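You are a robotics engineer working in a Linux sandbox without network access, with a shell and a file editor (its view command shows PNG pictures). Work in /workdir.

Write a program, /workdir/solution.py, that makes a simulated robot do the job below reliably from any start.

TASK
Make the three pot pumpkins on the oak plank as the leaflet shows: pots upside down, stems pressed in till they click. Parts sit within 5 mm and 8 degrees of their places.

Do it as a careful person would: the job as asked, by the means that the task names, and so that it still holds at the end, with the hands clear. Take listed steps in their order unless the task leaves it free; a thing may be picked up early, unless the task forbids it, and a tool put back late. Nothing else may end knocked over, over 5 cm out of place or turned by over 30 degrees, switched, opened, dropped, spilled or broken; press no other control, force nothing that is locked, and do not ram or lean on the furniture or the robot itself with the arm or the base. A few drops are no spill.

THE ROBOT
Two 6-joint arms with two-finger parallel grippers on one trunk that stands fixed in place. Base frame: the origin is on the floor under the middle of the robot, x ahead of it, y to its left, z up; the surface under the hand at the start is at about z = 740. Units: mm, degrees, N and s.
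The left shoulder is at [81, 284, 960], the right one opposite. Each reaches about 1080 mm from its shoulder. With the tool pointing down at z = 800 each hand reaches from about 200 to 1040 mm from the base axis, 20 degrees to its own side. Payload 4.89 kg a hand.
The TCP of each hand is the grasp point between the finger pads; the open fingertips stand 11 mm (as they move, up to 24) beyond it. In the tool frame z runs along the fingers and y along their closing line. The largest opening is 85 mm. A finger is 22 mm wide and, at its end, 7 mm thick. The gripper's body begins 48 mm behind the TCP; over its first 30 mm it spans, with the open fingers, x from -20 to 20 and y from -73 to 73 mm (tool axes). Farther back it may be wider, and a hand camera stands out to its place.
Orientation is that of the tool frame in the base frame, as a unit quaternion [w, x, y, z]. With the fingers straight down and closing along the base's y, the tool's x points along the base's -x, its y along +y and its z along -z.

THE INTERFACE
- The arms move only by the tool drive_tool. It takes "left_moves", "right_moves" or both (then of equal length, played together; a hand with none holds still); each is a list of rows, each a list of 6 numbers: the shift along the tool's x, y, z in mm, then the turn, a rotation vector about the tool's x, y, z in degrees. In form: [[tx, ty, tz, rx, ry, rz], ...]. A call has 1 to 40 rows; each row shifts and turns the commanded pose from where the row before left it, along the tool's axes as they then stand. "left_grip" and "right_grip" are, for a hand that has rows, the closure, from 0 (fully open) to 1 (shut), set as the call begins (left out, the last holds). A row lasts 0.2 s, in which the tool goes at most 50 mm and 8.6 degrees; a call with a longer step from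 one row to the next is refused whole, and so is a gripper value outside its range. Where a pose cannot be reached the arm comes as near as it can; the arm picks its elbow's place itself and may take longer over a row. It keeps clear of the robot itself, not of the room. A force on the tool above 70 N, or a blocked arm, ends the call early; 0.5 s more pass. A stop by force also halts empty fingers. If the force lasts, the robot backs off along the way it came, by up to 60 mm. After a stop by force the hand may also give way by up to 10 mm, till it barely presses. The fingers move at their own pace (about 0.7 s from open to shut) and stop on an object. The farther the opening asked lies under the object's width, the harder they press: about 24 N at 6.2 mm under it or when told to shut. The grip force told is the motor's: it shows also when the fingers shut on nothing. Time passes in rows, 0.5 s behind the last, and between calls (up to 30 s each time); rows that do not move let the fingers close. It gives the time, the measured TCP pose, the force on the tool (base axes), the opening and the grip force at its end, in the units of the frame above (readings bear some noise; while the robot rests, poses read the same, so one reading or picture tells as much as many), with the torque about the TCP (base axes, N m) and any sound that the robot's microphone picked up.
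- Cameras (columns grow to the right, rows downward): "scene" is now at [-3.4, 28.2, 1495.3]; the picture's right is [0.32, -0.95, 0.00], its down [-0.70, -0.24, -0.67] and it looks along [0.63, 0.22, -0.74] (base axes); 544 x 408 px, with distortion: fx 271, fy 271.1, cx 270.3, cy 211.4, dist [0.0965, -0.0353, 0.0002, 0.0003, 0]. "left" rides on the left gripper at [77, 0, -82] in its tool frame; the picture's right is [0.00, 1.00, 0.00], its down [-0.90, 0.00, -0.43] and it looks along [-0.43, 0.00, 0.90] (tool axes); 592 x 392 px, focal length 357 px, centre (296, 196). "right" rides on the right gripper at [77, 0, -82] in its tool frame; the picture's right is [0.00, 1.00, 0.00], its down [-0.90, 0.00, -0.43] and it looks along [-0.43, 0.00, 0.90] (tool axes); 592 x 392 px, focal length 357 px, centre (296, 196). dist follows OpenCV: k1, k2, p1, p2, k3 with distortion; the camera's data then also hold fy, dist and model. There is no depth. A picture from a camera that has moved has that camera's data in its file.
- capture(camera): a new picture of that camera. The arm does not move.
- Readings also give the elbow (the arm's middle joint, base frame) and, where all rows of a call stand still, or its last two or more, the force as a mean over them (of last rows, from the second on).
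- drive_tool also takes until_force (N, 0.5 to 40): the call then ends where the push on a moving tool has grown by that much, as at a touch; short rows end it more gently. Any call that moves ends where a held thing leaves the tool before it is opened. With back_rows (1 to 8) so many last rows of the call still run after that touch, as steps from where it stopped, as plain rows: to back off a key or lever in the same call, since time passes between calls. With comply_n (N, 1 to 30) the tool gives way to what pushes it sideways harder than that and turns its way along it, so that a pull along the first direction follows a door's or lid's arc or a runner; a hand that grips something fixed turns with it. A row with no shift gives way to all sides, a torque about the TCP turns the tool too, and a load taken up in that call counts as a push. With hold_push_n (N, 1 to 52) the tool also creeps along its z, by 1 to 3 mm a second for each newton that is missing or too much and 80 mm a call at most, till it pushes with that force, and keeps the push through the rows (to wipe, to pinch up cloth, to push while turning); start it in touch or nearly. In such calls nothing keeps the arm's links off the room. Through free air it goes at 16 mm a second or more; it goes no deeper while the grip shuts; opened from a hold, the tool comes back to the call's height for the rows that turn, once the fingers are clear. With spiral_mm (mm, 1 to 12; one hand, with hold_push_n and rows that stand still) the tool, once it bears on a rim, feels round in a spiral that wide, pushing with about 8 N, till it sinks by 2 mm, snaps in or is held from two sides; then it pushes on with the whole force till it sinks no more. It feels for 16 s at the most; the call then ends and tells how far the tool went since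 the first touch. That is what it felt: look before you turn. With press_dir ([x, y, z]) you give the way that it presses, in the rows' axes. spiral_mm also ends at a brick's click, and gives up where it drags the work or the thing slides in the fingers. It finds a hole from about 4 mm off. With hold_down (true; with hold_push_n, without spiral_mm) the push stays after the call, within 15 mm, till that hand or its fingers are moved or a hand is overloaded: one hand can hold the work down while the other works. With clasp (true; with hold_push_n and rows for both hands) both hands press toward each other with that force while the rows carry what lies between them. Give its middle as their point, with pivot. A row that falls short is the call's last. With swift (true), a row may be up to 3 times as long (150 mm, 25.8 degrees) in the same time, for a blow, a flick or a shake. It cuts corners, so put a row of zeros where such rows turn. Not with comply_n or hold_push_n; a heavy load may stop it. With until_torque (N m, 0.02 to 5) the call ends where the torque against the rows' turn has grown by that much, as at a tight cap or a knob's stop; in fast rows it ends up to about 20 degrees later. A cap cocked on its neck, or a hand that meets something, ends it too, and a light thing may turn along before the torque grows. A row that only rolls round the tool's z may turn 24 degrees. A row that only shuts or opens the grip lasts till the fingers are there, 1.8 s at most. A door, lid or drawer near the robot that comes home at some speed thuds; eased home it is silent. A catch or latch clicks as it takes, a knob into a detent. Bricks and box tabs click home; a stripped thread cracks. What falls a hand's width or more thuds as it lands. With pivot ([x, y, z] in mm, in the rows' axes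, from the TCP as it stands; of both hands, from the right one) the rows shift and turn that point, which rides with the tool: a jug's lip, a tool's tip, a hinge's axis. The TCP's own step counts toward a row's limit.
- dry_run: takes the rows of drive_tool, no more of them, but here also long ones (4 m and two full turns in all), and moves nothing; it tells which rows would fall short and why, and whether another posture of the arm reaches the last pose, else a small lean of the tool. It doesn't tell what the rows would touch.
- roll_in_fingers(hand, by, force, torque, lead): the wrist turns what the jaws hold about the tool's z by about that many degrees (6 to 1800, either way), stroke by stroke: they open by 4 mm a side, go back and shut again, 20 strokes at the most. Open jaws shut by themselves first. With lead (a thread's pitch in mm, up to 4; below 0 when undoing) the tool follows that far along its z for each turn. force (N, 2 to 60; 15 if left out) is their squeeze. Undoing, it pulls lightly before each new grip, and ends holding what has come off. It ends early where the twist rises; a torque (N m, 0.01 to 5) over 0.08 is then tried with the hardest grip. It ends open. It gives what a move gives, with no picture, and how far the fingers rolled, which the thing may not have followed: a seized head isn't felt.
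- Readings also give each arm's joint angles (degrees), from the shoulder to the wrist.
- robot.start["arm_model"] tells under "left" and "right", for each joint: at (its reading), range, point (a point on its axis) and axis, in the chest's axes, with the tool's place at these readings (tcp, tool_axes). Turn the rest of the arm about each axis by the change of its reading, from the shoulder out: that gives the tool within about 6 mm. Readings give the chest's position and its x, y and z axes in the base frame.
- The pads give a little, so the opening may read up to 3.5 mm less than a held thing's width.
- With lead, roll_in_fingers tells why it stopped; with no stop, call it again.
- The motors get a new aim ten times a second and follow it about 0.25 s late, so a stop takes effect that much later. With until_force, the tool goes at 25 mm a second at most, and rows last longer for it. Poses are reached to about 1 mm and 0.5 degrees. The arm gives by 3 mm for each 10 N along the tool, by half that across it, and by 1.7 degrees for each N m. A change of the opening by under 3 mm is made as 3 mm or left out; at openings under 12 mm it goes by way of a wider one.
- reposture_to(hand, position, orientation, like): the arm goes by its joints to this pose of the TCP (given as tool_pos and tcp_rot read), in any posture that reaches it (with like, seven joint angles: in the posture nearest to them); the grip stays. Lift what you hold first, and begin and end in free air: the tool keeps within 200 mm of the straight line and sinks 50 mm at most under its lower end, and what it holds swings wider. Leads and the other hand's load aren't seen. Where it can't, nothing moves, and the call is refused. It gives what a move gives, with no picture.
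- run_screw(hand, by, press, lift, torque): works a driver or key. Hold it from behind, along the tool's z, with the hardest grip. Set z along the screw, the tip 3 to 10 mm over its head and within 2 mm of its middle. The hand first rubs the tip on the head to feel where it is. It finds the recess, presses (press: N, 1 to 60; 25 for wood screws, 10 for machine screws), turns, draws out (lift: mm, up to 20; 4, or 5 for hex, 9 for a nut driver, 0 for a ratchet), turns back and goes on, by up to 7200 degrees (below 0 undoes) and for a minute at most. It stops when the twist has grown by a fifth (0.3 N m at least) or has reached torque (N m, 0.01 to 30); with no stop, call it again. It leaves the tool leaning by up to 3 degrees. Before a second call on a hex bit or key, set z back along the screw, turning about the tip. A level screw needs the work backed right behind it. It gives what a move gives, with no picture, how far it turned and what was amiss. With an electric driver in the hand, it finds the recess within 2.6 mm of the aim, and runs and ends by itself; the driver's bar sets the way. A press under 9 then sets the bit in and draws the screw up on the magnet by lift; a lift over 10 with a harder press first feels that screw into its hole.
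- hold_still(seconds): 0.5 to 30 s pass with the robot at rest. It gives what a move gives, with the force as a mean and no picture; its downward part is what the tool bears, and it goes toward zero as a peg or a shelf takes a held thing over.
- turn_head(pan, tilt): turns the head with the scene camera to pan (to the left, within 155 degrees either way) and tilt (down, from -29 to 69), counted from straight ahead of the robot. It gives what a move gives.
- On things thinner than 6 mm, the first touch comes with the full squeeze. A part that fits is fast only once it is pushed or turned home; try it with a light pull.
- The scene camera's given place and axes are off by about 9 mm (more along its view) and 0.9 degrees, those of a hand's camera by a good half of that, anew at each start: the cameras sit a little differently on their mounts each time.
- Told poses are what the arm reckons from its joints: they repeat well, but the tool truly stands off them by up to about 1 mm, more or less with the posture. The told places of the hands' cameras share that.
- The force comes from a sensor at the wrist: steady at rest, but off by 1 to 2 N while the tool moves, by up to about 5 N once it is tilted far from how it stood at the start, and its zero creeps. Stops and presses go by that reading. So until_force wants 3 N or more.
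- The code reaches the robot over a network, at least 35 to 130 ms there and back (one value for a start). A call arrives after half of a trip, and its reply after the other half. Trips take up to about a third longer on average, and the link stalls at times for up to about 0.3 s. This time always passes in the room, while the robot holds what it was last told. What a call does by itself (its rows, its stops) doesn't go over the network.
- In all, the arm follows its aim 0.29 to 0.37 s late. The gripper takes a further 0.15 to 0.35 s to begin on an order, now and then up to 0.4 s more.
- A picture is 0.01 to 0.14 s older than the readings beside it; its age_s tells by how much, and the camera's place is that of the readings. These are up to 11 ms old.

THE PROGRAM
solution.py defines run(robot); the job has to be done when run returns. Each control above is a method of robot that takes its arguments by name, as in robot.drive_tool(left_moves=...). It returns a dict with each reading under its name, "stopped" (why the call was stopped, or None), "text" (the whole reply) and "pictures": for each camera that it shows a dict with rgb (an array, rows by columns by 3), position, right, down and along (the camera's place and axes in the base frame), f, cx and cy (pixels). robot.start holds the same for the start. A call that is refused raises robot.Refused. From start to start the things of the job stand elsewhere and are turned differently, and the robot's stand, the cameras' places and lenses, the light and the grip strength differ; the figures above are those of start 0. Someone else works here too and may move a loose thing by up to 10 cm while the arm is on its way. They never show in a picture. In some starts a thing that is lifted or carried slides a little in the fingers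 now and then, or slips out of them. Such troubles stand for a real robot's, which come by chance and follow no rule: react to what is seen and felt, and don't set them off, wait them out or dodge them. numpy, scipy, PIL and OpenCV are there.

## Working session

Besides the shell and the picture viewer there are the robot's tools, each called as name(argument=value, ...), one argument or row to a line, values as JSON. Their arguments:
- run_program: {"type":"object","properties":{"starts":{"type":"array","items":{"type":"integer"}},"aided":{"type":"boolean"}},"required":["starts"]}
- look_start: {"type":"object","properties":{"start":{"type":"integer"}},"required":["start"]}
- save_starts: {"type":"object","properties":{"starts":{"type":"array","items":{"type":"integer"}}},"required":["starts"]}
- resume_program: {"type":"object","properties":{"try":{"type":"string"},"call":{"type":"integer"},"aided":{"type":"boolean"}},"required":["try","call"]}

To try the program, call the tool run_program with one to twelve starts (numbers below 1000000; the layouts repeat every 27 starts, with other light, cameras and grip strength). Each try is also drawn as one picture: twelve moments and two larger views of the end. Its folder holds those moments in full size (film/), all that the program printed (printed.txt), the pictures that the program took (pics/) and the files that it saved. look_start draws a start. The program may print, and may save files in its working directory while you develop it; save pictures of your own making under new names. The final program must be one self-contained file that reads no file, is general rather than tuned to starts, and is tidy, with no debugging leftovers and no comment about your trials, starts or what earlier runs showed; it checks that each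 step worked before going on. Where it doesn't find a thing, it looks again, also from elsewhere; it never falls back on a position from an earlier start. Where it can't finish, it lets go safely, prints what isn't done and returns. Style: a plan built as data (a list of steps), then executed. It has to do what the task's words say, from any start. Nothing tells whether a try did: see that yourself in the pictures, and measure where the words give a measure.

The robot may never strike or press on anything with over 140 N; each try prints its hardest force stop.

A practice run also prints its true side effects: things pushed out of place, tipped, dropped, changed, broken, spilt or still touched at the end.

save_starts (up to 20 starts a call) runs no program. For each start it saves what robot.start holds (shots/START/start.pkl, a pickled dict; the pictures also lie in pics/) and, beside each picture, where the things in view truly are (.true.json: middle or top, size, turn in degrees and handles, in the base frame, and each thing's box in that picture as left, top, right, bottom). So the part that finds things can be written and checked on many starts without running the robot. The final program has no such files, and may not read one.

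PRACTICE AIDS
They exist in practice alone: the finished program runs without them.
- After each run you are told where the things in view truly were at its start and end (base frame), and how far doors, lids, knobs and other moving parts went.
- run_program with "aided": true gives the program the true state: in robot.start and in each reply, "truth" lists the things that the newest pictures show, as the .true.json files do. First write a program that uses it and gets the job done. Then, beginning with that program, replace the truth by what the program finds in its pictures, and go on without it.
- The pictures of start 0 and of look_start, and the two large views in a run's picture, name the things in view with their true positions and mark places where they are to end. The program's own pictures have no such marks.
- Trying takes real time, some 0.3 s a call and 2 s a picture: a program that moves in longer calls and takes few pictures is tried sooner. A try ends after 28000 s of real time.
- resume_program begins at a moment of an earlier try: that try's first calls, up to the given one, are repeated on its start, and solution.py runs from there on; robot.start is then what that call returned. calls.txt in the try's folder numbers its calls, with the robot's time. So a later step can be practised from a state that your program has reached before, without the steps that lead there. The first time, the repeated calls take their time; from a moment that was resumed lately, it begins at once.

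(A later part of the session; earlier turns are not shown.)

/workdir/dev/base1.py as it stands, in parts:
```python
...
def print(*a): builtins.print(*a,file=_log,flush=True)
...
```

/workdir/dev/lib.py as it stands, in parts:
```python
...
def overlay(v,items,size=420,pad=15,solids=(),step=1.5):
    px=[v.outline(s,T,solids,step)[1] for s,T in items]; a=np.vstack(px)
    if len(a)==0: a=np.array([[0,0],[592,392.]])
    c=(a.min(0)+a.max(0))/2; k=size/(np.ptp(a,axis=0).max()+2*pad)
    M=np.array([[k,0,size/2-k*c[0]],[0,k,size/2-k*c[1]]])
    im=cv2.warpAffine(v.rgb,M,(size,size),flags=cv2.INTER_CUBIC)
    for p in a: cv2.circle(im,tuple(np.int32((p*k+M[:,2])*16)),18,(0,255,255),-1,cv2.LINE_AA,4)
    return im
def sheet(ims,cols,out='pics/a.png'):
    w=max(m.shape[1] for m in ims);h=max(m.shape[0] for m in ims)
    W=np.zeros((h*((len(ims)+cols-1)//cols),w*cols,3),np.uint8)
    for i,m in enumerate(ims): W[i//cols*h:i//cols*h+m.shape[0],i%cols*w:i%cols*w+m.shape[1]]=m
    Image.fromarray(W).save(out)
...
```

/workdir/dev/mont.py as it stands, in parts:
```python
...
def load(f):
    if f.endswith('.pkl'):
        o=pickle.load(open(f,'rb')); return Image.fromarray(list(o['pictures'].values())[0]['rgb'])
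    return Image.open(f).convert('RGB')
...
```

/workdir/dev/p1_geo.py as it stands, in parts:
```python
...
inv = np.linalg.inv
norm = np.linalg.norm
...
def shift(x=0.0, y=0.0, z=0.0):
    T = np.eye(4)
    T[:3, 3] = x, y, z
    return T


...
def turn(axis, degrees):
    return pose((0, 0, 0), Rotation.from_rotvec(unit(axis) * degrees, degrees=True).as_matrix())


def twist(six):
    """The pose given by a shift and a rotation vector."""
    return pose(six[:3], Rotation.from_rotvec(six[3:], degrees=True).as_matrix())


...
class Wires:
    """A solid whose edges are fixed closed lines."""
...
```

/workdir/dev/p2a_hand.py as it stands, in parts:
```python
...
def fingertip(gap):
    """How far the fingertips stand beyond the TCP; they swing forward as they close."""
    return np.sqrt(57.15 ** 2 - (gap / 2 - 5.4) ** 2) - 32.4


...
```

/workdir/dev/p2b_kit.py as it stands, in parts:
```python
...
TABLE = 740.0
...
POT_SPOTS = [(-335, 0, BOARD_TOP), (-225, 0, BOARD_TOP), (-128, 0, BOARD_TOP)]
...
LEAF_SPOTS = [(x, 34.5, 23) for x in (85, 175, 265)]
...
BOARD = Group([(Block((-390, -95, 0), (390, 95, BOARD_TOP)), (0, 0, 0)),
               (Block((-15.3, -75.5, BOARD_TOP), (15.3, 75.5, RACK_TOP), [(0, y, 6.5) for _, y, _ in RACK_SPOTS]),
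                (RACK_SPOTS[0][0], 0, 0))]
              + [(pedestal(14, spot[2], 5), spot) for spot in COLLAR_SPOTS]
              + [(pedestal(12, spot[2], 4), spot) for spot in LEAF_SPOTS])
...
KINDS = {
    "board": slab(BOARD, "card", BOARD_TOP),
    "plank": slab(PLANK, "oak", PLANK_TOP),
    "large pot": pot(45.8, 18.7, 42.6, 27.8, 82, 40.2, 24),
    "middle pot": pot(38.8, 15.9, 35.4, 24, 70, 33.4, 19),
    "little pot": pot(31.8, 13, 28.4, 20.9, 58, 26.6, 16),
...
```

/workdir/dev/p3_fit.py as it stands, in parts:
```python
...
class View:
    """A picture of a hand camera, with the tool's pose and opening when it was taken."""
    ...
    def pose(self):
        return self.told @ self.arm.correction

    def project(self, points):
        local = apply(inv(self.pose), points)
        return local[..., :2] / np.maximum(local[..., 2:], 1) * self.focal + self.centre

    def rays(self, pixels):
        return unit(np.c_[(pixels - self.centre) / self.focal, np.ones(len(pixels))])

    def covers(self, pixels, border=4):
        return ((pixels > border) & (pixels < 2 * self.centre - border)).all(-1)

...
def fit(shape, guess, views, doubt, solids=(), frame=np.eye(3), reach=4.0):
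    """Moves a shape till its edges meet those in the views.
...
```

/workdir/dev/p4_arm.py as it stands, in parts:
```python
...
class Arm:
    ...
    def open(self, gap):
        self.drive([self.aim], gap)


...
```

run_program(
  starts=[27,31,32,34,40,43,46,48,49,50,52,53],
  aided=true,
)

```text
start 27: the program ran to its end; ended at 79 s after 36 calls; force stops 0; side effects: none; picture: runs/010_start27/film.png
truly, at the start (base frame, mm): oak display plank middle [848.0, 180.0, 752.0], turned -90.0 degrees; large pumpkin pot middle [674.0, 566.0, 790.0], turned -90.0 degrees; burlap collar middle [625.0, 146.0, 761.0], turned -90.0 degrees; green maple leaf middle [721.0, 146.0, 766.0], turned -90.0 degrees; middle pumpkin pot middle [674.0, 456.0, 784.0], turned -90.0 degrees; burlap collar middle [625.0, 56.0, 761.0], turned -90.0 degrees; yellow maple leaf middle [721.0, 56.0, 766.0], turned -90.0 degrees; little pumpkin pot middle [673.0, 359.0, 778.0], turned -90.0 degrees; burlap collar middle [624.0, -34.0, 761.0], turned -90.0 degrees; red maple leaf middle [721.0, -34.0, 766.0], turned -90.0 degrees; birch twig stem middle [629.0, -156.0, 758.0], turned 60.0 degrees; cork stem middle [788.0, -131.0, 751.0], turned -157.0 degrees; green knob stem middle [782.0, -67.0, 752.0], turned -84.0 degrees; pumpkin parts board middle [672.0, 231.0, 755.0], turned -90.0 degrees; cabinet handle middle [855.0, 475.0, 758.0], turned -78.0 degrees; cabinet knob middle [965.0, 440.0, 756.0], turned -90.0 degrees
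truly, at the end (base frame, mm): oak display plank middle [848.0, 180.0, 752.0], turned -90.0 degrees; large pumpkin pot middle [674.0, 566.0, 790.0], turned -90.0 degrees; burlap collar middle [625.0, 146.0, 761.0], turned -90.0 degrees; green maple leaf middle [721.0, 146.0, 766.0], turned -90.0 degrees; middle pumpkin pot middle [674.0, 456.0, 784.0], turned -90.0 degrees; burlap collar middle [625.0, 56.0, 761.0], turned -90.0 degrees; yellow maple leaf middle [721.0, 56.0, 766.0], turned -90.0 degrees; little pumpkin pot middle [673.0, 359.0, 778.0], turned -90.0 degrees; burlap collar middle [624.0, -34.0, 761.0], turned -90.0 degrees; red maple leaf middle [721.0, -34.0, 766.0], turned -90.0 degrees; birch twig stem middle [629.0, -156.0, 758.0], turned 60.0 degrees; cork stem middle [788.0, -131.0, 751.0], turned -157.0 degrees; green knob stem middle [782.0, -67.0, 752.0], turned -84.0 degrees; pumpkin parts board middle [672.0, 231.0, 755.0], turned -90.0 degrees; burlap square middle [867.0, -102.0, 741.0], its own corners [[805.0, -52.0, 740.0], [820.0, -161.0, 740.0], [928.0, -150.0, 741.0], [914.0, -42.0, 741.0]], 100% lying open; pot pumpkin leaflet middle [1002.0, 195.0, 860.0], turned -90.0 degrees

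start 31: the program ran to its end; ended at 80 s after 36 calls; force stops 0; side effects: none; picture: runs/010_start31/film.png
truly, at the start (base frame, mm): oak display plank middle [848.0, 180.0, 752.0], turned -90.0 degrees; large pumpkin pot middle [677.0, 501.0, 790.0], turned -91.0 degrees; burlap collar middle [623.0, 82.0, 761.0], turned -91.0 degrees; green maple leaf middle [719.0, 81.0, 766.0], turned -91.0 degrees; middle pumpkin pot middle [675.0, 391.0, 784.0], turned -91.0 degrees; burlap collar middle [621.0, -8.0, 761.0], turned -91.0 degrees; yellow maple leaf middle [718.0, -9.0, 766.0], turned -91.0 degrees; little pumpkin pot middle [673.0, 295.0, 778.0], turned -91.0 degrees; burlap collar middle [620.0, -98.0, 761.0], turned -91.0 degrees; red maple leaf middle [716.0, -99.0, 766.0], turned -91.0 degrees; birch twig stem middle [628.0, -247.0, 749.0], turned 92.0 degrees; cork stem middle [706.0, -152.0, 760.0], turned 80.0 degrees; green knob stem middle [817.0, -127.0, 752.0], turned -107.0 degrees; pumpkin parts board middle [671.0, 167.0, 755.0], turned -91.0 degrees; burlap square middle [868.0, -102.0, 741.0], its own corners [[805.0, -53.0, 740.0], [821.0, -162.0, 740.0], [929.0, -150.0, 741.0], [913.0, -42.0, 741.0]], 100% lying open
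truly, at the end (base frame, mm): oak display plank middle [848.0, 180.0, 752.0], turned -90.0 degrees; large pumpkin pot middle [677.0, 501.0, 790.0], turned -91.0 degrees; burlap collar middle [623.0, 82.0, 761.0], turned -91.0 degrees; green maple leaf middle [719.0, 81.0, 766.0], turned -91.0 degrees; middle pumpkin pot middle [675.0, 391.0, 784.0], turned -91.0 degrees; burlap collar middle [621.0, -8.0, 761.0], turned -91.0 degrees; yellow maple leaf middle [718.0, -9.0, 766.0], turned -91.0 degrees; little pumpkin pot middle [673.0, 295.0, 778.0], turned -91.0 degrees; burlap collar middle [620.0, -98.0, 761.0], turned -91.0 degrees; red maple leaf middle [716.0, -99.0, 766.0], turned -91.0 degrees; birch twig stem middle [628.0, -247.0, 749.0], turned 92.0 degrees; cork stem middle [706.0, -152.0, 760.0], turned 80.0 degrees; green knob stem middle [817.0, -127.0, 752.0], turned -107.0 degrees; pumpkin parts board middle [671.0, 167.0, 755.0], turned -91.0 degrees; burlap square middle [868.0, -102.0, 741.0], its own corners [[805.0, -53.0, 740.0], [821.0, -162.0, 740.0], [929.0, -150.0, 741.0], [913.0, -42.0, 741.0]], 100% lying open

start 32: the program ran to its end; ended at 76 s after 36 calls; force stops 0; side effects: none; picture: runs/010_start32/film.png
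truly, at the start (base frame, mm): oak display plank middle [998.0, 80.0, 752.0], turned -90.0 degrees; large pumpkin pot middle [825.0, 415.0, 790.0], turned -90.0 degrees; burlap collar middle [778.0, -5.0, 761.0], turned -90.0 degrees; green maple leaf middle [874.0, -5.0, 766.0], turned -90.0 degrees; middle pumpkin pot middle [825.0, 305.0, 784.0], turned -90.0 degrees; burlap collar middle [778.0, -95.0, 761.0], turned -90.0 degrees; yellow maple leaf middle [874.0, -95.0, 766.0], turned -90.0 degrees; little pumpkin pot middle [825.0, 208.0, 778.0], turned -90.0 degrees; burlap collar middle [778.0, -185.0, 761.0], turned -90.0 degrees; red maple leaf middle [874.0, -185.0, 766.0], turned -90.0 degrees; birch twig stem middle [729.0, -338.0, 749.0], turned 71.0 degrees; cork stem middle [933.0, -165.0, 751.0], turned -17.0 degrees; green knob stem middle [697.0, -53.0, 752.0], turned 157.0 degrees; pumpkin parts board middle [825.0, 80.0, 755.0], turned -90.0 degrees; burlap square middle [1017.0, -202.0, 741.0], its own corners [[955.0, -152.0, 740.0], [970.0, -261.0, 740.0], [1078.0, -250.0, 741.0], [1064.0, -142.0, 741.0]], 100% lying open; cabinet handle middle [1005.0, 375.0, 758.0], turned -78.0 degrees
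truly, at the end (base frame, mm): oak display plank middle [998.0, 80.0, 752.0], turned -90.0 degrees; large pumpkin pot middle [825.0, 415.0, 790.0], turned -90.0 degrees; burlap collar middle [778.0, -5.0, 761.0], turned -90.0 degrees; green maple leaf middle [874.0, -5.0, 766.0], turned -90.0 degrees; middle pumpkin pot middle [825.0, 305.0, 784.0], turned -90.0 degrees; burlap collar middle [778.0, -95.0, 761.0], turned -90.0 degrees; yellow maple leaf middle [874.0, -95.0, 766.0], turned -90.0 degrees; little pumpkin pot middle [825.0, 208.0, 778.0], turned -90.0 degrees; burlap collar middle [778.0, -185.0, 761.0], turned -90.0 degrees; red maple leaf middle [874.0, -185.0, 766.0], turned -90.0 degrees; birch twig stem middle [729.0, -338.0, 749.0], turned 71.0 degrees; cork stem middle [933.0, -165.0, 751.0], turned -17.0 degrees; green knob stem middle [697.0, -53.0, 752.0], turned 157.0 degrees; pumpkin parts board middle [825.0, 80.0, 755.0], turned -90.0 degrees; burlap square middle [1017.0, -202.0, 741.0], its own corners [[955.0, -152.0, 740.0], [970.0, -261.0, 740.0], [1078.0, -250.0, 741.0], [1064.0, -142.0, 741.0]], 100% lying open; pot pumpkin leaflet middle [1152.0, 95.0, 860.0], turned -90.0 degrees

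start 34: the program ran to its end; ended at 77 s after 36 calls; force stops 0; side effects: none; picture: runs/010_start34/film.png
truly, at the start (base frame, mm): oak display plank middle [948.0, 230.0, 752.0], turned -90.0 degrees; large pumpkin pot middle [783.0, 573.0, 790.0], turned -92.0 degrees; burlap collar middle [721.0, 155.0, 761.0], turned -92.0 degrees; green maple leaf middle [817.0, 152.0, 766.0], turned -92.0 degrees; middle pumpkin pot middle [779.0, 463.0, 784.0], turned -92.0 degrees; burlap collar middle [717.0, 65.0, 761.0], turned -92.0 degrees; yellow maple leaf middle [814.0, 62.0, 766.0], turned -92.0 degrees; little pumpkin pot middle [775.0, 366.0, 778.0], turned -92.0 degrees; burlap collar middle [714.0, -25.0, 761.0], turned -92.0 degrees; red maple leaf middle [811.0, -28.0, 766.0], turned -92.0 degrees; birch twig stem middle [835.0, -176.0, 749.0], turned 87.0 degrees; cork stem middle [678.0, -154.0, 758.0], turned 12.0 degrees; green knob stem middle [894.0, -70.0, 752.0], turned -19.0 degrees; pumpkin parts board middle [771.0, 238.0, 755.0], turned -92.0 degrees
truly, at the end (base frame, mm): oak display plank middle [948.0, 230.0, 752.0], turned -90.0 degrees; large pumpkin pot middle [783.0, 573.0, 790.0], turned -92.0 degrees; burlap collar middle [721.0, 155.0, 761.0], turned -92.0 degrees; green maple leaf middle [817.0, 152.0, 766.0], turned -92.0 degrees; middle pumpkin pot middle [779.0, 463.0, 784.0], turned -92.0 degrees; burlap collar middle [717.0, 65.0, 761.0], turned -92.0 degrees; yellow maple leaf middle [814.0, 62.0, 766.0], turned -92.0 degrees; little pumpkin pot middle [775.0, 366.0, 778.0], turned -92.0 degrees; burlap collar middle [714.0, -25.0, 761.0], turned -92.0 degrees; red maple leaf middle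 [811.0, -28.0, 766.0], turned -92.0 degrees; birch twig stem middle [835.0, -176.0, 749.0], turned 87.0 degrees; cork stem middle [678.0, -154.0, 758.0], turned 12.0 degrees; green knob stem middle [894.0, -70.0, 752.0], turned -19.0 degrees; pumpkin parts board middle [771.0, 238.0, 755.0], turned -92.0 degrees; burlap square middle [967.0, -52.0, 741.0], its own corners [[905.0, -2.0, 740.0], [920.0, -111.0, 740.0], [1028.0, -100.0, 741.0], [1014.0, 8.0, 741.0]], 100% lying open

start 40: the program ran to its end; ended at 80 s after 36 calls; force stops 0; side effects: none; picture: runs/010_start40/film.png
truly, at the start (base frame, mm): oak display plank middle [941.0, 241.0, 752.0], turned -91.0 degrees; large pumpkin pot middle [773.0, 595.0, 790.0], turned -92.0 degrees; burlap collar middle [715.0, 176.0, 761.0], turned -92.0 degrees; green maple leaf middle [812.0, 173.0, 766.0], turned -92.0 degrees; middle pumpkin pot middle [771.0, 485.0, 784.0], turned -92.0 degrees; burlap collar middle [713.0, 86.0, 761.0], turned -92.0 degrees; yellow maple leaf middle [809.0, 83.0, 766.0], turned -92.0 degrees; little pumpkin pot middle [768.0, 388.0, 778.0], turned -92.0 degrees; burlap collar middle [711.0, -4.0, 761.0], turned -92.0 degrees; red maple leaf middle [807.0, -6.0, 766.0], turned -92.0 degrees; birch twig stem middle [689.0, -169.0, 749.0], turned 77.0 degrees; cork stem middle [889.0, -144.0, 751.0], turned -25.0 degrees; green knob stem middle [871.0, -105.0, 755.0], turned -81.0 degrees; pumpkin parts board middle [765.0, 260.0, 755.0], turned -92.0 degrees
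truly, at the end (base frame, mm): oak display plank middle [941.0, 241.0, 752.0], turned -91.0 degrees; large pumpkin pot middle [773.0, 595.0, 790.0], turned -92.0 degrees; burlap collar middle [715.0, 176.0, 761.0], turned -92.0 degrees; green maple leaf middle [812.0, 173.0, 766.0], turned -92.0 degrees; middle pumpkin pot middle [771.0, 485.0, 784.0], turned -92.0 degrees; burlap collar middle [713.0, 86.0, 761.0], turned -92.0 degrees; yellow maple leaf middle [809.0, 83.0, 766.0], turned -92.0 degrees; little pumpkin pot middle [768.0, 388.0, 778.0], turned -92.0 degrees; burlap collar middle [711.0, -4.0, 761.0], turned -92.0 degrees; red maple leaf middle [807.0, -6.0, 766.0], turned -92.0 degrees; birch twig stem middle [689.0, -169.0, 749.0], turned 77.0 degrees; cork stem middle [889.0, -144.0, 751.0], turned -25.0 degrees; green knob stem middle [871.0, -105.0, 755.0], turned -81.0 degrees; pumpkin parts board middle [765.0, 260.0, 755.0], turned -92.0 degrees; burlap square middle [967.0, -52.0, 741.0], its own corners [[905.0, -2.0, 740.0], [920.0, -111.0, 740.0], [1028.0, -100.0, 741.0], [1014.0, 8.0, 741.0]], 100% lying open

start 43: the program ran to its end; ended at 79 s after 37 calls; force stops 0; side effects: none; picture: runs/010_start43/film.png
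truly, at the start (base frame, mm): oak display plank middle [798.0, 80.0, 752.0], turned -90.0 degrees; large pumpkin pot middle [627.0, 434.0, 790.0], turned -92.0 degrees; burlap collar middle [568.0, 16.0, 761.0], turned -92.0 degrees; green maple leaf middle [664.0, 13.0, 766.0], turned -92.0 degrees; middle pumpkin pot middle [623.0, 325.0, 784.0], turned -92.0 degrees; burlap collar middle [565.0, -74.0, 761.0], turned -92.0 degrees; yellow maple leaf middle [662.0, -77.0, 766.0], turned -92.0 degrees; little pumpkin pot middle [621.0, 228.0, 778.0], turned -92.0 degrees; burlap collar middle [563.0, -164.0, 761.0], turned -92.0 degrees; red maple leaf middle [659.0, -167.0, 766.0], turned -92.0 degrees; birch twig stem middle [680.0, -315.0, 749.0], turned 104.0 degrees; cork stem middle [612.0, -358.0, 751.0], turned -132.0 degrees; green knob stem middle [630.0, -282.0, 761.0], turned 22.0 degrees; pumpkin parts board middle [617.0, 100.0, 755.0], turned -92.0 degrees; burlap square middle [817.0, -202.0, 741.0], its own corners [[755.0, -152.0, 740.0], [770.0, -261.0, 740.0], [878.0, -250.0, 741.0], [864.0, -142.0, 741.0]], 100% lying open; cabinet handle middle [805.0, 375.0, 758.0], turned -78.0 degrees
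truly, at the end (base frame, mm): oak display plank middle [798.0, 80.0, 752.0], turned -90.0 degrees; large pumpkin pot middle [627.0, 434.0, 790.0], turned -92.0 degrees; burlap collar middle [568.0, 16.0, 761.0], turned -92.0 degrees; green maple leaf middle [664.0, 13.0, 766.0], turned -92.0 degrees; middle pumpkin pot middle [623.0, 325.0, 784.0], turned -92.0 degrees; burlap collar middle [565.0, -74.0, 761.0], turned -92.0 degrees; yellow maple leaf middle [662.0, -77.0, 766.0], turned -92.0 degrees; little pumpkin pot middle [621.0, 228.0, 778.0], turned -92.0 degrees; burlap collar middle [563.0, -164.0, 761.0], turned -92.0 degrees; red maple leaf middle [659.0, -167.0, 766.0], turned -92.0 degrees; birch twig stem middle [680.0, -315.0, 749.0], turned 104.0 degrees; cork stem middle [612.0, -358.0, 751.0], turned -132.0 degrees; green knob stem middle [630.0, -282.0, 761.0], turned 22.0 degrees; pumpkin parts board middle [617.0, 100.0, 755.0], turned -92.0 degrees; burlap square middle [817.0, -202.0, 741.0], its own corners [[755.0, -152.0, 740.0], [770.0, -261.0, 740.0], [878.0, -250.0, 741.0], [864.0, -142.0, 741.0]], 100% lying open

start 46: the program ran to its end; ended at 78 s after 36 calls; force stops 0; side effects: none; picture: runs/010_start46/film.png
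truly, at the start (base frame, mm): oak display plank middle [948.0, 180.0, 752.0], turned -90.0 degrees; large pumpkin pot middle [767.0, 521.0, 790.0], turned -89.0 degrees; burlap collar middle [728.0, 101.0, 761.0], turned -89.0 degrees; green maple leaf middle [824.0, 102.0, 766.0], turned -89.0 degrees; middle pumpkin pot middle [769.0, 411.0, 784.0], turned -89.0 degrees; burlap collar middle [729.0, 11.0, 761.0], turned -89.0 degrees; yellow maple leaf middle [826.0, 12.0, 766.0], turned -89.0 degrees; little pumpkin pot middle [771.0, 314.0, 778.0], turned -89.0 degrees; burlap collar middle [731.0, -79.0, 761.0], turned -89.0 degrees; red maple leaf middle [827.0, -78.0, 766.0], turned -89.0 degrees; birch twig stem middle [655.0, 83.0, 749.0], turned -14.0 degrees; cork stem middle [645.0, -19.0, 751.0], turned -128.0 degrees; green knob stem middle [695.0, -236.0, 752.0], turned -27.0 degrees; pumpkin parts board middle [773.0, 186.0, 755.0], turned -89.0 degrees
truly, at the end (base frame, mm): oak display plank middle [948.0, 180.0, 752.0], turned -90.0 degrees; large pumpkin pot middle [767.0, 521.0, 790.0], turned -89.0 degrees; burlap collar middle [728.0, 101.0, 761.0], turned -89.0 degrees; green maple leaf middle [824.0, 102.0, 766.0], turned -89.0 degrees; middle pumpkin pot middle [769.0, 411.0, 784.0], turned -89.0 degrees; burlap collar middle [729.0, 11.0, 761.0], turned -89.0 degrees; yellow maple leaf middle [826.0, 12.0, 766.0], turned -89.0 degrees; little pumpkin pot middle [771.0, 314.0, 778.0], turned -89.0 degrees; burlap collar middle [731.0, -79.0, 761.0], turned -89.0 degrees; red maple leaf middle [827.0, -78.0, 766.0], turned -89.0 degrees; birch twig stem middle [655.0, 83.0, 749.0], turned -14.0 degrees; cork stem middle [645.0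, -19.0, 751.0], turned -128.0 degrees; green knob stem middle [695.0, -236.0, 752.0], turned -27.0 degrees; pumpkin parts board middle [773.0, 186.0, 755.0], turned -89.0 degrees; burlap square middle [967.0, -102.0, 741.0], its own corners [[905.0, -52.0, 740.0], [920.0, -161.0, 740.0], [1028.0, -150.0, 741.0], [1014.0, -42.0, 741.0]], 100% lying open

start 48: the program ran to its end; ended at 77 s after 36 calls; force stops 0; side effects: none; picture: runs/010_start48/film.png
truly, at the start (base frame, mm): oak display plank middle [794.0, 186.0, 752.0], turned -91.0 degrees; large pumpkin pot middle [608.0, 492.0, 790.0], turned -90.0 degrees; burlap collar middle [559.0, 72.0, 761.0], turned -90.0 degrees; green maple leaf middle [656.0, 72.0, 766.0], turned -90.0 degrees; middle pumpkin pot middle [608.0, 382.0, 784.0], turned -90.0 degrees; burlap collar middle [559.0, -18.0, 761.0], turned -90.0 degrees; yellow maple leaf middle [655.0, -18.0, 766.0], turned -90.0 degrees; little pumpkin pot middle [607.0, 285.0, 778.0], turned -90.0 degrees; burlap collar middle [558.0, -108.0, 761.0], turned -90.0 degrees; red maple leaf middle [655.0, -108.0, 766.0], turned -90.0 degrees; birch twig stem middle [759.0, -93.0, 750.0], turned 113.0 degrees; cork stem middle [724.0, -174.0, 753.0], turned -76.0 degrees; green knob stem middle [513.0, -244.0, 755.0], turned 50.0 degrees; burlap square middle [817.0, -102.0, 741.0], its own corners [[755.0, -52.0, 740.0], [770.0, -161.0, 740.0], [878.0, -150.0, 741.0], [864.0, -42.0, 741.0]], 100% lying open; pumpkin parts board middle [607.0, 157.0, 755.0], turned -90.0 degrees; cabinet handle middle [805.0, 475.0, 758.0], turned -78.0 degrees
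truly, at the end (base frame, mm): oak display plank middle [794.0, 186.0, 752.0], turned -91.0 degrees; large pumpkin pot middle [608.0, 492.0, 790.0], turned -90.0 degrees; burlap collar middle [559.0, 72.0, 761.0], turned -90.0 degrees; green maple leaf middle [656.0, 72.0, 766.0], turned -90.0 degrees; middle pumpkin pot middle [608.0, 382.0, 784.0], turned -90.0 degrees; burlap collar middle [559.0, -18.0, 761.0], turned -90.0 degrees; yellow maple leaf middle [655.0, -18.0, 766.0], turned -90.0 degrees; little pumpkin pot middle [607.0, 285.0, 778.0], turned -90.0 degrees; burlap collar middle [558.0, -108.0, 761.0], turned -90.0 degrees; red maple leaf middle [655.0, -108.0, 766.0], turned -90.0 degrees; birch twig stem middle [759.0, -93.0, 750.0], turned 113.0 degrees; cork stem middle [724.0, -174.0, 753.0], turned -76.0 degrees; green knob stem middle [513.0, -244.0, 755.0], turned 50.0 degrees; pumpkin parts board middle [607.0, 157.0, 755.0], turned -90.0 degrees; burlap square middle [817.0, -102.0, 741.0], its own corners [[755.0, -52.0, 740.0], [770.0, -161.0, 740.0], [878.0, -150.0, 741.0], [864.0, -42.0, 741.0]], 100% lying open

start 49: the program ran to its end; ended at 80 s after 36 calls; force stops 0; side effects: none; picture: runs/010_start49/film.png
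truly, at the start (base frame, mm): oak display plank middle [891.0, 285.0, 752.0], turned 88.0 degrees; large pumpkin pot middle [722.0, 561.0, 790.0], turned -90.0 degrees; burlap collar middle [672.0, 141.0, 761.0], turned -90.0 degrees; green maple leaf middle [769.0, 141.0, 766.0], turned -90.0 degrees; middle pumpkin pot middle [721.0, 451.0, 784.0], turned -90.0 degrees; burlap collar middle [672.0, 51.0, 761.0], turned -90.0 degrees; yellow maple leaf middle [768.0, 51.0, 766.0], turned -90.0 degrees; little pumpkin pot middle [720.0, 354.0, 778.0], turned -90.0 degrees; burlap collar middle [671.0, -39.0, 761.0], turned -90.0 degrees; red maple leaf middle [768.0, -39.0, 766.0], turned -90.0 degrees; birch twig stem middle [837.0, -68.0, 749.0], turned -9.0 degrees; cork stem middle [607.0, 53.0, 753.0], turned 62.0 degrees; green knob stem middle [724.0, -186.0, 755.0], turned -2.0 degrees; pumpkin parts board middle [720.0, 226.0, 755.0], turned -90.0 degrees; burlap square middle [917.0, -52.0, 741.0], its own corners [[855.0, -2.0, 740.0], [870.0, -111.0, 740.0], [978.0, -100.0, 741.0], [964.0, 8.0, 741.0]], 100% lying open
truly, at the end (base frame, mm): oak display plank middle [891.0, 285.0, 752.0], turned 88.0 degrees; large pumpkin pot middle [722.0, 561.0, 790.0], turned -90.0 degrees; burlap collar middle [672.0, 141.0, 761.0], turned -90.0 degrees; green maple leaf middle [769.0, 141.0, 766.0], turned -90.0 degrees; middle pumpkin pot middle [721.0, 451.0, 784.0], turned -90.0 degrees; burlap collar middle [672.0, 51.0, 761.0], turned -90.0 degrees; yellow maple leaf middle [768.0, 51.0, 766.0], turned -90.0 degrees; little pumpkin pot middle [720.0, 354.0, 778.0], turned -90.0 degrees; burlap collar middle [671.0, -39.0, 761.0], turned -90.0 degrees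; red maple leaf middle [768.0, -39.0, 766.0], turned -90.0 degrees; birch twig stem middle [837.0, -68.0, 749.0], turned -9.0 degrees; cork stem middle [607.0, 53.0, 753.0], turned 62.0 degrees; green knob stem middle [724.0, -186.0, 755.0], turned -2.0 degrees; pumpkin parts board middle [720.0, 226.0, 755.0], turned -90.0 degrees; burlap square middle [917.0, -52.0, 741.0], its own corners [[855.0, -2.0, 740.0], [870.0, -111.0, 740.0], [978.0, -100.0, 741.0], [964.0, 8.0, 741.0]], 100% lying open

start 50: the program ran to its end; ended at 77 s after 36 calls; force stops 0; side effects: none; picture: runs/010_start50/film.png
truly, at the start (base frame, mm): oak display plank middle [798.0, 130.0, 752.0], turned -90.0 degrees; large pumpkin pot middle [618.0, 462.0, 790.0], turned -90.0 degrees; burlap collar middle [568.0, 42.0, 761.0], turned -90.0 degrees; green maple leaf middle [664.0, 41.0, 766.0], turned -90.0 degrees; middle pumpkin pot middle [617.0, 352.0, 784.0], turned -90.0 degrees; burlap collar middle [567.0, -48.0, 761.0], turned -90.0 degrees; yellow maple leaf middle [663.0, -49.0, 766.0], turned -90.0 degrees; little pumpkin pot middle [616.0, 255.0, 778.0], turned -90.0 degrees; burlap collar middle [566.0, -138.0, 761.0], turned -90.0 degrees; red maple leaf middle [663.0, -139.0, 766.0], turned -90.0 degrees; birch twig stem middle [528.0, -285.0, 749.0], turned 91.0 degrees; cork stem middle [731.0, -232.0, 753.0], turned -93.0 degrees; green knob stem middle [734.0, -77.0, 752.0], turned 57.0 degrees; burlap square middle [817.0, -152.0, 741.0], its own corners [[755.0, -102.0, 740.0], [770.0, -211.0, 740.0], [878.0, -200.0, 741.0], [864.0, -92.0, 741.0]], 100% lying open; cabinet handle middle [805.0, 425.0, 758.0], turned -78.0 degrees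; pumpkin parts board middle [615.0, 127.0, 755.0], turned -90.0 degrees
truly, at the end (base frame, mm): oak display plank middle [798.0, 130.0, 752.0], turned -90.0 degrees; large pumpkin pot middle [618.0, 462.0, 790.0], turned -90.0 degrees; burlap collar middle [568.0, 42.0, 761.0], turned -90.0 degrees; green maple leaf middle [664.0, 41.0, 766.0], turned -90.0 degrees; middle pumpkin pot middle [617.0, 352.0, 784.0], turned -90.0 degrees; burlap collar middle [567.0, -48.0, 761.0], turned -90.0 degrees; yellow maple leaf middle [663.0, -49.0, 766.0], turned -90.0 degrees; little pumpkin pot middle [616.0, 255.0, 778.0], turned -90.0 degrees; burlap collar middle [566.0, -138.0, 761.0], turned -90.0 degrees; red maple leaf middle [663.0, -139.0, 766.0], turned -90.0 degrees; birch twig stem middle [528.0, -285.0, 749.0], turned 91.0 degrees; cork stem middle [731.0, -232.0, 753.0], turned -93.0 degrees; green knob stem middle [734.0, -77.0, 752.0], turned 57.0 degrees; pumpkin parts board middle [615.0, 127.0, 755.0], turned -90.0 degrees; burlap square middle [817.0, -152.0, 741.0], its own corners [[755.0, -102.0, 740.0], [770.0, -211.0, 740.0], [878.0, -200.0, 741.0], [864.0, -92.0, 741.0]], 100% lying open

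start 52: the program ran to its end; ended at 77 s after 36 calls; force stops 0; side effects: none; picture: runs/010_start52/film.png
truly, at the start (base frame, mm): oak display plank middle [798.0, 130.0, 752.0], turned -90.0 degrees; large pumpkin pot middle [625.0, 465.0, 790.0], turned -90.0 degrees; burlap collar middle [578.0, 45.0, 761.0], turned -90.0 degrees; green maple leaf middle [674.0, 45.0, 766.0], turned -90.0 degrees; middle pumpkin pot middle [625.0, 355.0, 784.0], turned -90.0 degrees; burlap collar middle [578.0, -45.0, 761.0], turned -90.0 degrees; yellow maple leaf middle [674.0, -45.0, 766.0], turned -90.0 degrees; little pumpkin pot middle [625.0, 258.0, 778.0], turned -90.0 degrees; burlap collar middle [578.0, -135.0, 761.0], turned -90.0 degrees; red maple leaf middle [674.0, -135.0, 766.0], turned -90.0 degrees; birch twig stem middle [718.0, -238.0, 758.0], turned -54.0 degrees; cork stem middle [506.0, -172.0, 753.0], turned -128.0 degrees; green knob stem middle [679.0, -307.0, 752.0], turned -109.0 degrees; pumpkin parts board middle [625.0, 130.0, 755.0], turned -90.0 degrees; burlap square middle [817.0, -152.0, 741.0], its own corners [[755.0, -102.0, 740.0], [770.0, -211.0, 740.0], [878.0, -200.0, 741.0], [864.0, -92.0, 741.0]], 100% lying open; cabinet handle middle [805.0, 425.0, 758.0], turned -78.0 degrees
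truly, at the end (base frame, mm): oak display plank middle [798.0, 130.0, 752.0], turned -90.0 degrees; large pumpkin pot middle [625.0, 465.0, 790.0], turned -90.0 degrees; burlap collar middle [578.0, 45.0, 761.0], turned -90.0 degrees; green maple leaf middle [674.0, 45.0, 766.0], turned -90.0 degrees; middle pumpkin pot middle [625.0, 355.0, 784.0], turned -90.0 degrees; burlap collar middle [578.0, -45.0, 761.0], turned -90.0 degrees; yellow maple leaf middle [674.0, -45.0, 766.0], turned -90.0 degrees; little pumpkin pot middle [625.0, 258.0, 778.0], turned -90.0 degrees; burlap collar middle [578.0, -135.0, 761.0], turned -90.0 degrees; red maple leaf middle [674.0, -135.0, 766.0], turned -90.0 degrees; birch twig stem middle [718.0, -238.0, 758.0], turned -54.0 degrees; cork stem middle [506.0, -172.0, 753.0], turned -128.0 degrees; green knob stem middle [679.0, -307.0, 752.0], turned -109.0 degrees; pumpkin parts board middle [625.0, 130.0, 755.0], turned -90.0 degrees; burlap square middle [817.0, -152.0, 741.0], its own corners [[755.0, -102.0, 740.0], [770.0, -211.0, 740.0], [878.0, -200.0, 741.0], [864.0, -92.0, 741.0]], 100% lying open

start 53: the program ran to its end; ended at 78 s after 36 calls; force stops 0; side effects: none; picture: runs/010_start53/film.png
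truly, at the start (base frame, mm): oak display plank middle [998.0, 180.0, 752.0], turned -90.0 degrees; large pumpkin pot middle [831.0, 522.0, 790.0], turned -90.0 degrees; burlap collar middle [784.0, 102.0, 761.0], turned -90.0 degrees; green maple leaf middle [880.0, 102.0, 766.0], turned -90.0 degrees; middle pumpkin pot middle [831.0, 412.0, 784.0], turned -90.0 degrees; burlap collar middle [783.0, 12.0, 761.0], turned -90.0 degrees; yellow maple leaf middle [880.0, 12.0, 766.0], turned -90.0 degrees; little pumpkin pot middle [831.0, 315.0, 778.0], turned -90.0 degrees; burlap collar middle [783.0, -78.0, 761.0], turned -90.0 degrees; red maple leaf middle [880.0, -78.0, 766.0], turned -90.0 degrees; birch twig stem middle [705.0, -101.0, 749.0], turned -119.0 degrees; cork stem middle [827.0, -252.0, 751.0], turned 88.0 degrees; green knob stem middle [907.0, -234.0, 752.0], turned -131.0 degrees; pumpkin parts board middle [831.0, 187.0, 755.0], turned -90.0 degrees
truly, at the end (base frame, mm): oak display plank middle [998.0, 180.0, 752.0], turned -90.0 degrees; large pumpkin pot middle [831.0, 522.0, 790.0], turned -90.0 degrees; burlap collar middle [784.0, 102.0, 761.0], turned -90.0 degrees; green maple leaf middle [880.0, 102.0, 766.0], turned -90.0 degrees; middle pumpkin pot middle [831.0, 412.0, 784.0], turned -90.0 degrees; burlap collar middle [783.0, 12.0, 761.0], turned -90.0 degrees; yellow maple leaf middle [880.0, 12.0, 766.0], turned -90.0 degrees; little pumpkin pot middle [831.0, 315.0, 778.0], turned -90.0 degrees; burlap collar middle [783.0, -78.0, 761.0], turned -90.0 degrees; red maple leaf middle [880.0, -78.0, 766.0], turned -90.0 degrees; birch twig stem middle [705.0, -101.0, 749.0], turned -119.0 degrees; cork stem middle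 [827.0, -252.0, 751.0], turned 88.0 degrees; green knob stem middle [907.0, -234.0, 752.0], turned -131.0 degrees; pumpkin parts board middle [831.0, 187.0, 755.0], turned -90.0 degrees; burlap square middle [1017.0, -102.0, 741.0], its own corners [[955.0, -52.0, 740.0], [970.0, -161.0, 740.0], [1078.0, -150.0, 741.0], [1064.0, -42.0, 741.0]], 100% lying open; pot pumpkin leaflet middle [1152.0, 195.0, 860.0], turned -90.0 degrees
```

```bash
cd /workdir; cat > dev/p3b_calib.py <<'EOF'

def calibrate(arm, views):
    """Finds how a camera truly sits on its hand: rays to one feature from two views have to meet."""
    sift, features, pairs = cv2.SIFT_create(contrastThreshold=0.015), [], []
    for view in views:
        grey = cv2.resize(cv2.cvtColor(view.rgb, cv2.COLOR_RGB2GRAY), None, fx=2, fy=2, interpolation=cv2.INTER_CUBIC)
        keys, looks = sift.detectAndCompute(grey, None)
        features.append((view.rays((cv2.KeyPoint_convert(keys) - 0.75) / 2), looks))
    for i, j in itertools.combinations(range(len(views)), 2):
        pairs += [(i, j, *features[i][0][best.queryIdx], *features[j][0][best.trainIdx])
                  for best, second in cv2.BFMatcher().knnMatch(features[i][1], features[j][1], k=2)
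                  if best.distance < 0.75 * second.distance]
    pairs = np.reshape(pairs, (-1, 8))
    told = np.array([view.told for view in views])

    def meet(six):
        first, second = ((told @ twist(six))[pairs[:, k].astype(int)] for k in (0, 1))
        a = np.einsum("nij,nj->ni", first[:, :3, :3], pairs[:, 2:5])
        b = np.einsum("nij,nj->ni", second[:, :3, :3], pairs[:, 5:8])
        across, between = np.cross(a, b), second[:, :3, 3] - first[:, :3, 3]
        sine = norm(across, axis=1) + 1e-9
        height = first[:, 2, 3] + a[:, 2] * (np.cross(between, b) * across).sum(1) / sine ** 2 - TABLE
        return (between * across).sum(1) / sine, (height > -20) & (height < 160) & (sine > 0.12)

    six = np.zeros(6)
    for limit in (12, 3, 1.5):
        misses, sound = meet(six)
        sound &= abs(misses) < limit
        if sound.sum() < 60:
            return False
        six = least_squares(lambda x: meet(x)[0][sound], six, loss="soft_l1", f_scale=0.3).x
    arm.correction = twist(six)
    note("calibrated", arm.name, six, sound.sum(), np.median(abs(meet(six)[0][sound])).round(2))  # DEV
    return True

EOF
cat > dev/lib2.py <<'EOF'
import glob,os
PARTS_=sorted(os.path.basename(f)[:-3] for f in glob.glob('/workdir/dev/p[1-9]*.py')); exec(open('/workdir/dev/lib.py').read())
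def note(*a): print(*a)
TN={'oak display plank':'plank','pumpkin parts board':'board','large pumpkin pot':'large pot','middle pumpkin pot':'middle pot','little pumpkin pot':'little pot','green maple leaf':'green leaf','yellow maple leaf':'yellow leaf','red maple leaf':'red leaf','birch twig stem':'birch stem','cork stem':'cork stem','green knob stem':'knob stem'}
class DA:
    def __init__(s,name): s.name=name; s.correction=np.eye(4); s.gap=85; s.held=None; s.cast=np.zeros(2)
def loadrun(d,sel=None):
    arms={h:DA(h) for h in ('left','right')}; V={}
    for f in sorted(glob.glob(d+'/v*.pkl')):
        n=int(f[-7:-4])
        if sel is not None and n not in sel: continue
        o=pickle.load(open(f,'rb')); a=arms[o['arm']]; a.gap=o['gap']; a.correction=o['correction']; a.cast=o.get('cast',a.cast); v=View(o['picture'],a); v.o=o; v.n=n; V[n]=v
    if os.path.exists(d+'/he.pkl'):
        for h,c in pickle.load(open(d+'/he.pkl','rb')).items(): arms[h].correction=c
    return (list(V.values()) if sel is None else V),arms
def truth(V):
    out={}
    for v in V:
        for t in v.o['truth'] or []:
            if t['name'] in TN: out[TN[t['name']]]=t
    return out
SURV=sorted(glob.glob('/workdir/runs/010_*'))
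EOF
cat > /tmp/t.py <<'EOF'
exec(open('dev/lib2.py').read())
for d in SURV:
    V,A=loadrun(d); t=time.time()
    for h,a in A.items(): calibrate(a,[v for v in V[1:] if v.arm is a])
    pickle.dump({h:a.correction for h,a in A.items()},open(d+'/he.pkl','wb'))
    tr=truth(V); out=[]
    for n,hs in (('board',('left','right')),('plank',('left','right'))):
        T=shift(*tr[n]['centre'][:2],740)@turn(Z,tr[n]['yaw'])
        for h in hs:
            f=fit(KINDS[n].shape,T,[v for v in V[1:] if v.arm.name==h],[3,3,3,.3,.3,1]); out.append(f'{f.pose[:3,3]-T[:3,3]} {f.support:.2f}')
    print('    ',d[-2:],*out,round(time.time()-t))
EOF
python3 /tmp/t.py; tail -22 runs/010_start53/log.txt | cut -c1-150 | head -8
```

```text
calibrated left [ 5.2  -2.67 -2.69 -0.17  0.32 -0.02] 444 0.23
calibrated right [ 1.93 -5.38 -5.69 -0.83 -0.05 -0.13] 1574 0.16
     27 [ 0.66 -0.11 -1.15] 0.44 [-0.03 -0.37 -1.77] 0.53 [-0.46  0.3  -0.93] 0.50 [-1.57 -0.9  -0.68] 0.58 10
calibrated left [  3.07  -2.03 -16.17  -0.05   0.54   0.1 ] 983 0.19
calibrated right [-3.15 -1.74  9.32 -0.29  0.28  0.17] 1609 0.2
     31 [ 0.83 -0.64 -1.4 ] 0.50 [ 0.19 -0.7  -2.27] 0.54 [ 0.56 -0.22 -1.44] 0.56 [-0.4  -0.63 -1.51] 0.57 12
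calibrated left [-1.44 -1.07 -7.79  0.41 -0.39  0.26] 811 0.18
calibrated right [ 2.72 -6.45 -5.17 -0.11 -0.12 -0.44] 2138 0.17
     32 [-0.   -1.71 -1.42] 0.50 [ 0.79  0.33 -2.34] 0.51 [-0.96 -1.66 -1.52] 0.54 [ 0.08  0.11 -1.39] 0.57 12
calibrated left [ 1.72 -0.69  6.98  0.08 -0.04 -0.36] 394 0.27
calibrated right [ 1.63  6.87  3.02  0.25 -0.23 -0.14] 1963 0.18
     34 [-0.14 -0.16 -2.27] 0.47 [-0.84  0.35 -1.76] 0.55 [-0.58 -0.82 -2.56] 0.49 [-1.17 -0.24 -0.92] 0.60 11
calibrated left [ 0.63  6.5  -4.31 -0.1   0.4  -0.16] 760 0.18
calibrated right [-0.96  1.87  2.07  0.06  0.07 -0.56] 1182 0.23
     40 [-0.1  -0.56 -1.52] 0.50 [-0.4  -0.45 -2.48] 0.52 [ 0.21 -0.8  -2.26] 0.58 [-0.37 -0.78 -2.19] 0.55 13
calibrated left [-7.86  1.33  1.9   0.   -0.25  0.37] 801 0.15
calibrated right [-0.85 -2.18  1.75 -0.14  0.17 -0.11] 1616 0.19
     43 [-0.18  0.21 -1.57] 0.57 [-0.34 -0.94 -1.26] 0.57 [-0.68  0.33 -3.06] 0.57 [-0.95 -0.33 -1.46] 0.61 23
calibrated left [-0.48  0.3   3.21 -0.11 -0.71 -0.25] 631 0.22
calibrated right [-0.29  2.83 -0.91  0.08  0.2  -0.27] 2060 0.18
     46 [ 0.86 -0.42 -1.08] 0.51 [ 0.24  0.87 -1.19] 0.56 [-0.17 -1.26 -1.47] 0.54 [-0.45  0.14 -0.39] 0.60 18
calibrated left [  3.2   -0.34 -10.7    0.74   0.63  -0.08] 875 0.19
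calibrated right [-3.96  4.54 12.32 -0.17 -0.18  0.62] 898 0.24
     48 [-0.15  0.37 -1.04] 0.52 [-0.01 -0.32 -1.12] 0.50 [-0.5   0.32 -1.9 ] 0.57 [-0.47 -0.48 -0.9 ] 0.53 13
calibrated left [-4.07  2.21  0.28  0.45 -0.19 -0.02] 858 0.18
calibrated right [ 1.65 -0.39  4.5   0.23 -0.3  -0.31] 2330 0.15
     49 [-0.65  0.45 -1.45] 0.49 [ 0.01  0.21 -1.48] 0.56 [-1.12  0.44 -1.95] 0.54 [-0.53  0.33 -1.37] 0.57 16
calibrated left [ 3.91  2.79 -2.18 -0.39 -0.07 -0.33] 855 0.17
calibrated right [ 1.65 -5.65 -1.16  0.14 -0.43  0.37] 2063 0.23
     50 [ 0.6  -0.21 -1.97] 0.51 [ 0.25 -1.28 -2.71] 0.54 [ 0.14 -0.6  -2.43] 0.57 [-0.81 -1.82 -2.1 ] 0.60 23
calibrated left [-4.55 -4.66  3.74 -0.43 -0.86 -0.04] 839 0.19
calibrated right [-4.25 -0.86  5.72 -0.21  0.56  0.46] 2429 0.15
     52 [-0.15 -0.01 -1.62] 0.48 [ 0.84 -0.72 -2.37] 0.53 [-0.97 -0.29 -1.27] 0.53 [ 0.73 -0.66 -1.85] 0.57 11
calibrated left [-3.96  2.05  2.29  0.    0.85  0.04] 1144 0.19
calibrated right [-0.26 -1.73 -7.32  0.21  0.14 -0.19] 1533 0.23
     53 [ 0.37  0.26 -0.4 ] 0.48 [-0.16  0.96 -1.27] 0.52 [-0.08 -0.24 -0.53] 0.56 [-0.24  0.27 -0.19] 0.54 12
look 220 0 True
  d23 t=46.9 r n=12 to [873.3 -59.2 918.3] err [ 0.2 -0.2 -0.3] F [0.2, -0.2, 0.7] gap 85.1 0.1 {'_grip': 0.0}  
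  v10 call 24 real 52
look 180 60 True
  d25 t=50.2 r n=12 to [ 832.5 -103.   918.3] err [-0.1  0.2  0.2] F [0.5, 0.1, 0.4] gap 85.1 0.1 {'_grip': 0.0}  
  v11 call 26 real 56
look 290 70 True
  d27 t=52.5 r n=7 to [ 821.  -207.6  969.8] err [-0.1 -0.6 -0.4] F [-0.2, -0.5, -0.1] gap 85.1 0.0 {'_grip': 0.0}  
```

```bash
cd /workdir; cat > /tmp/t.py <<'EOF'
exec(open('dev/lib2.py').read())
ims=[]
for d in SURV:
    V,A=loadrun(d); tr=truth(V); out=[]
    B=shift(*tr['board']['centre'][:2],740)@turn(Z,tr['board']['yaw'])
    for h in A:
        vs=[v for v in V[1:] if v.arm.name==h]
        rack=BOARD.members[1][0]; f=fit(rack,B@shift(350),vs,[3,3,3,.3,.3,1]); o=[f.pose[2,3]-740]
        for n,s in zip(('green leaf','yellow leaf','red leaf'),LEAF_SPOTS): o.append(fit(KINDS[n].shape,B@shift(*s),vs,[3,3,3,.3,.3,2]).pose[2,3]-763)
        if h=='left':
            for n,s in zip(('middle pot','little pot'),POT_SPOTS[1:]): T=B@shift(*s)@KINDS[n].rests[0]; o.append(fit(KINDS[n].shape,T,vs,[3,3,3,.3,.3,.1]).pose[2,3]-T[2,3])
        g=vs[0].gap; y=g/2; t=fingertip(g)
        W=Wires([[(11,k*y,t),(11,k*(y+7.5),t),(11,k*(y+7.5),t-37.5),(11,k*y,t-37.5)] for k in (1,-1)]+[[(11,k*y,t),(-11,k*y,t),(-11,k*y,t-37.5),(11,k*y,t-37.5)] for k in (1,-1)])
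        old=View.sees; View.sees=lambda s,p,so=():s.covers(s.project(p))
        class S1:
            box=W.box; edges=W.edges
        r=[]
        for v in vs[:5]:
            f=fit(S1,v.tool,[v],[3,3,3,.01,.01,.01],reach=5); r.append((inv(v.tool)@f.pose)[:3,3])
        if len(ims)<2: ims.append(overlay(v,[(S1,f.pose)],800)[250:550])
        View.sees=old
        out.append(f'{np.array(o).round(1)} fing {np.median(r,0).round(1)}')
    print(d[-2:],*out)
sheet(ims,2)
EOF
python3 /tmp/t.py
```

```text
27 [0.2 0.9 0.8 0.7 0.9 0.6] fing [ 2.1  0.1 -0.3] [-0.5  0.4  0.3  0.1] fing [ 0.4  0.  -0.1]
31 [ 0.4  0.3  0.4  0.5 -0.2 -0.5] fing [ 2.2 -0.  -3.4] [-0.7 -0.6 -0.1 -0.2] fing [-0.7  0.2  0.2]
32 [-0.   0.3  0.5  0.5 -0.5 -0.3] fing [0.6 0.  0.1] [-0.2 -0.1  0.3  0.3] fing [ 1.5  0.1 -0.9]
34 [-0.8 -0.6 -0.3 -0.4 -0.7 -0.6] fing [ 1.7 -0.1 -0.4] [0.1 0.2 0.4 0.4] fing [ 0.9  0.1 -0.6]
40 [-0.3  0.3  0.4  0.3 -0.4 -0.4] fing [2.  0.1 0.3] [-0.8 -0.8 -0.5 -0.6] fing [ 0.5 -0.2  0.4]
43 [-0.3 -0.  -0.   0.1 -0.  -0.2] fing [0.2 0.1 0.3] [0.  0.1 0.5 0.5] fing [ 0.4 -0.3  0. ]
46 [-0.   0.6  0.7  0.8  0.2  0.4] fing [ 1.6  0.2 -0.2] [0.3 0.5 0.7 0.8] fing [ 0.2 -0.   0.1]
48 [-0.3  0.6  0.5  0.2 -0.1 -0.5] fing [ 0.5  0.  -0.3] [-0.3  0.4  0.4  0.2] fing [ 0.5 -0.1  0.1]
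49 [-0.4  0.3  0.2  0.   0.7  0.3] fing [0.5 0.  0. ] [-0.2  0.5  0.7  0.5] fing [ 0.3  0.1 -0.1]
50 [-0.5 -0.5 -0.2 -0.  -0.5 -0.2] fing [0.2 0.2 0.6] [-0.3  0.1  0.3  0.2] fing [-0.2  0.1 -0.2]
52 [-0.3  0.4  0.5  0.4  0.1  0. ] fing [-0.6  0.1 -0.1] [-0.7 -0.6 -0.4 -0.4] fing [ 0.3 -0.2  0.1]
53 [0.2 1.4 1.3 1.  1.1 0.6] fing [ 0.4 -0.2 -0.3] [-0.1  0.8  1.   0.6] fing [0.4 0.1 0.2]
```

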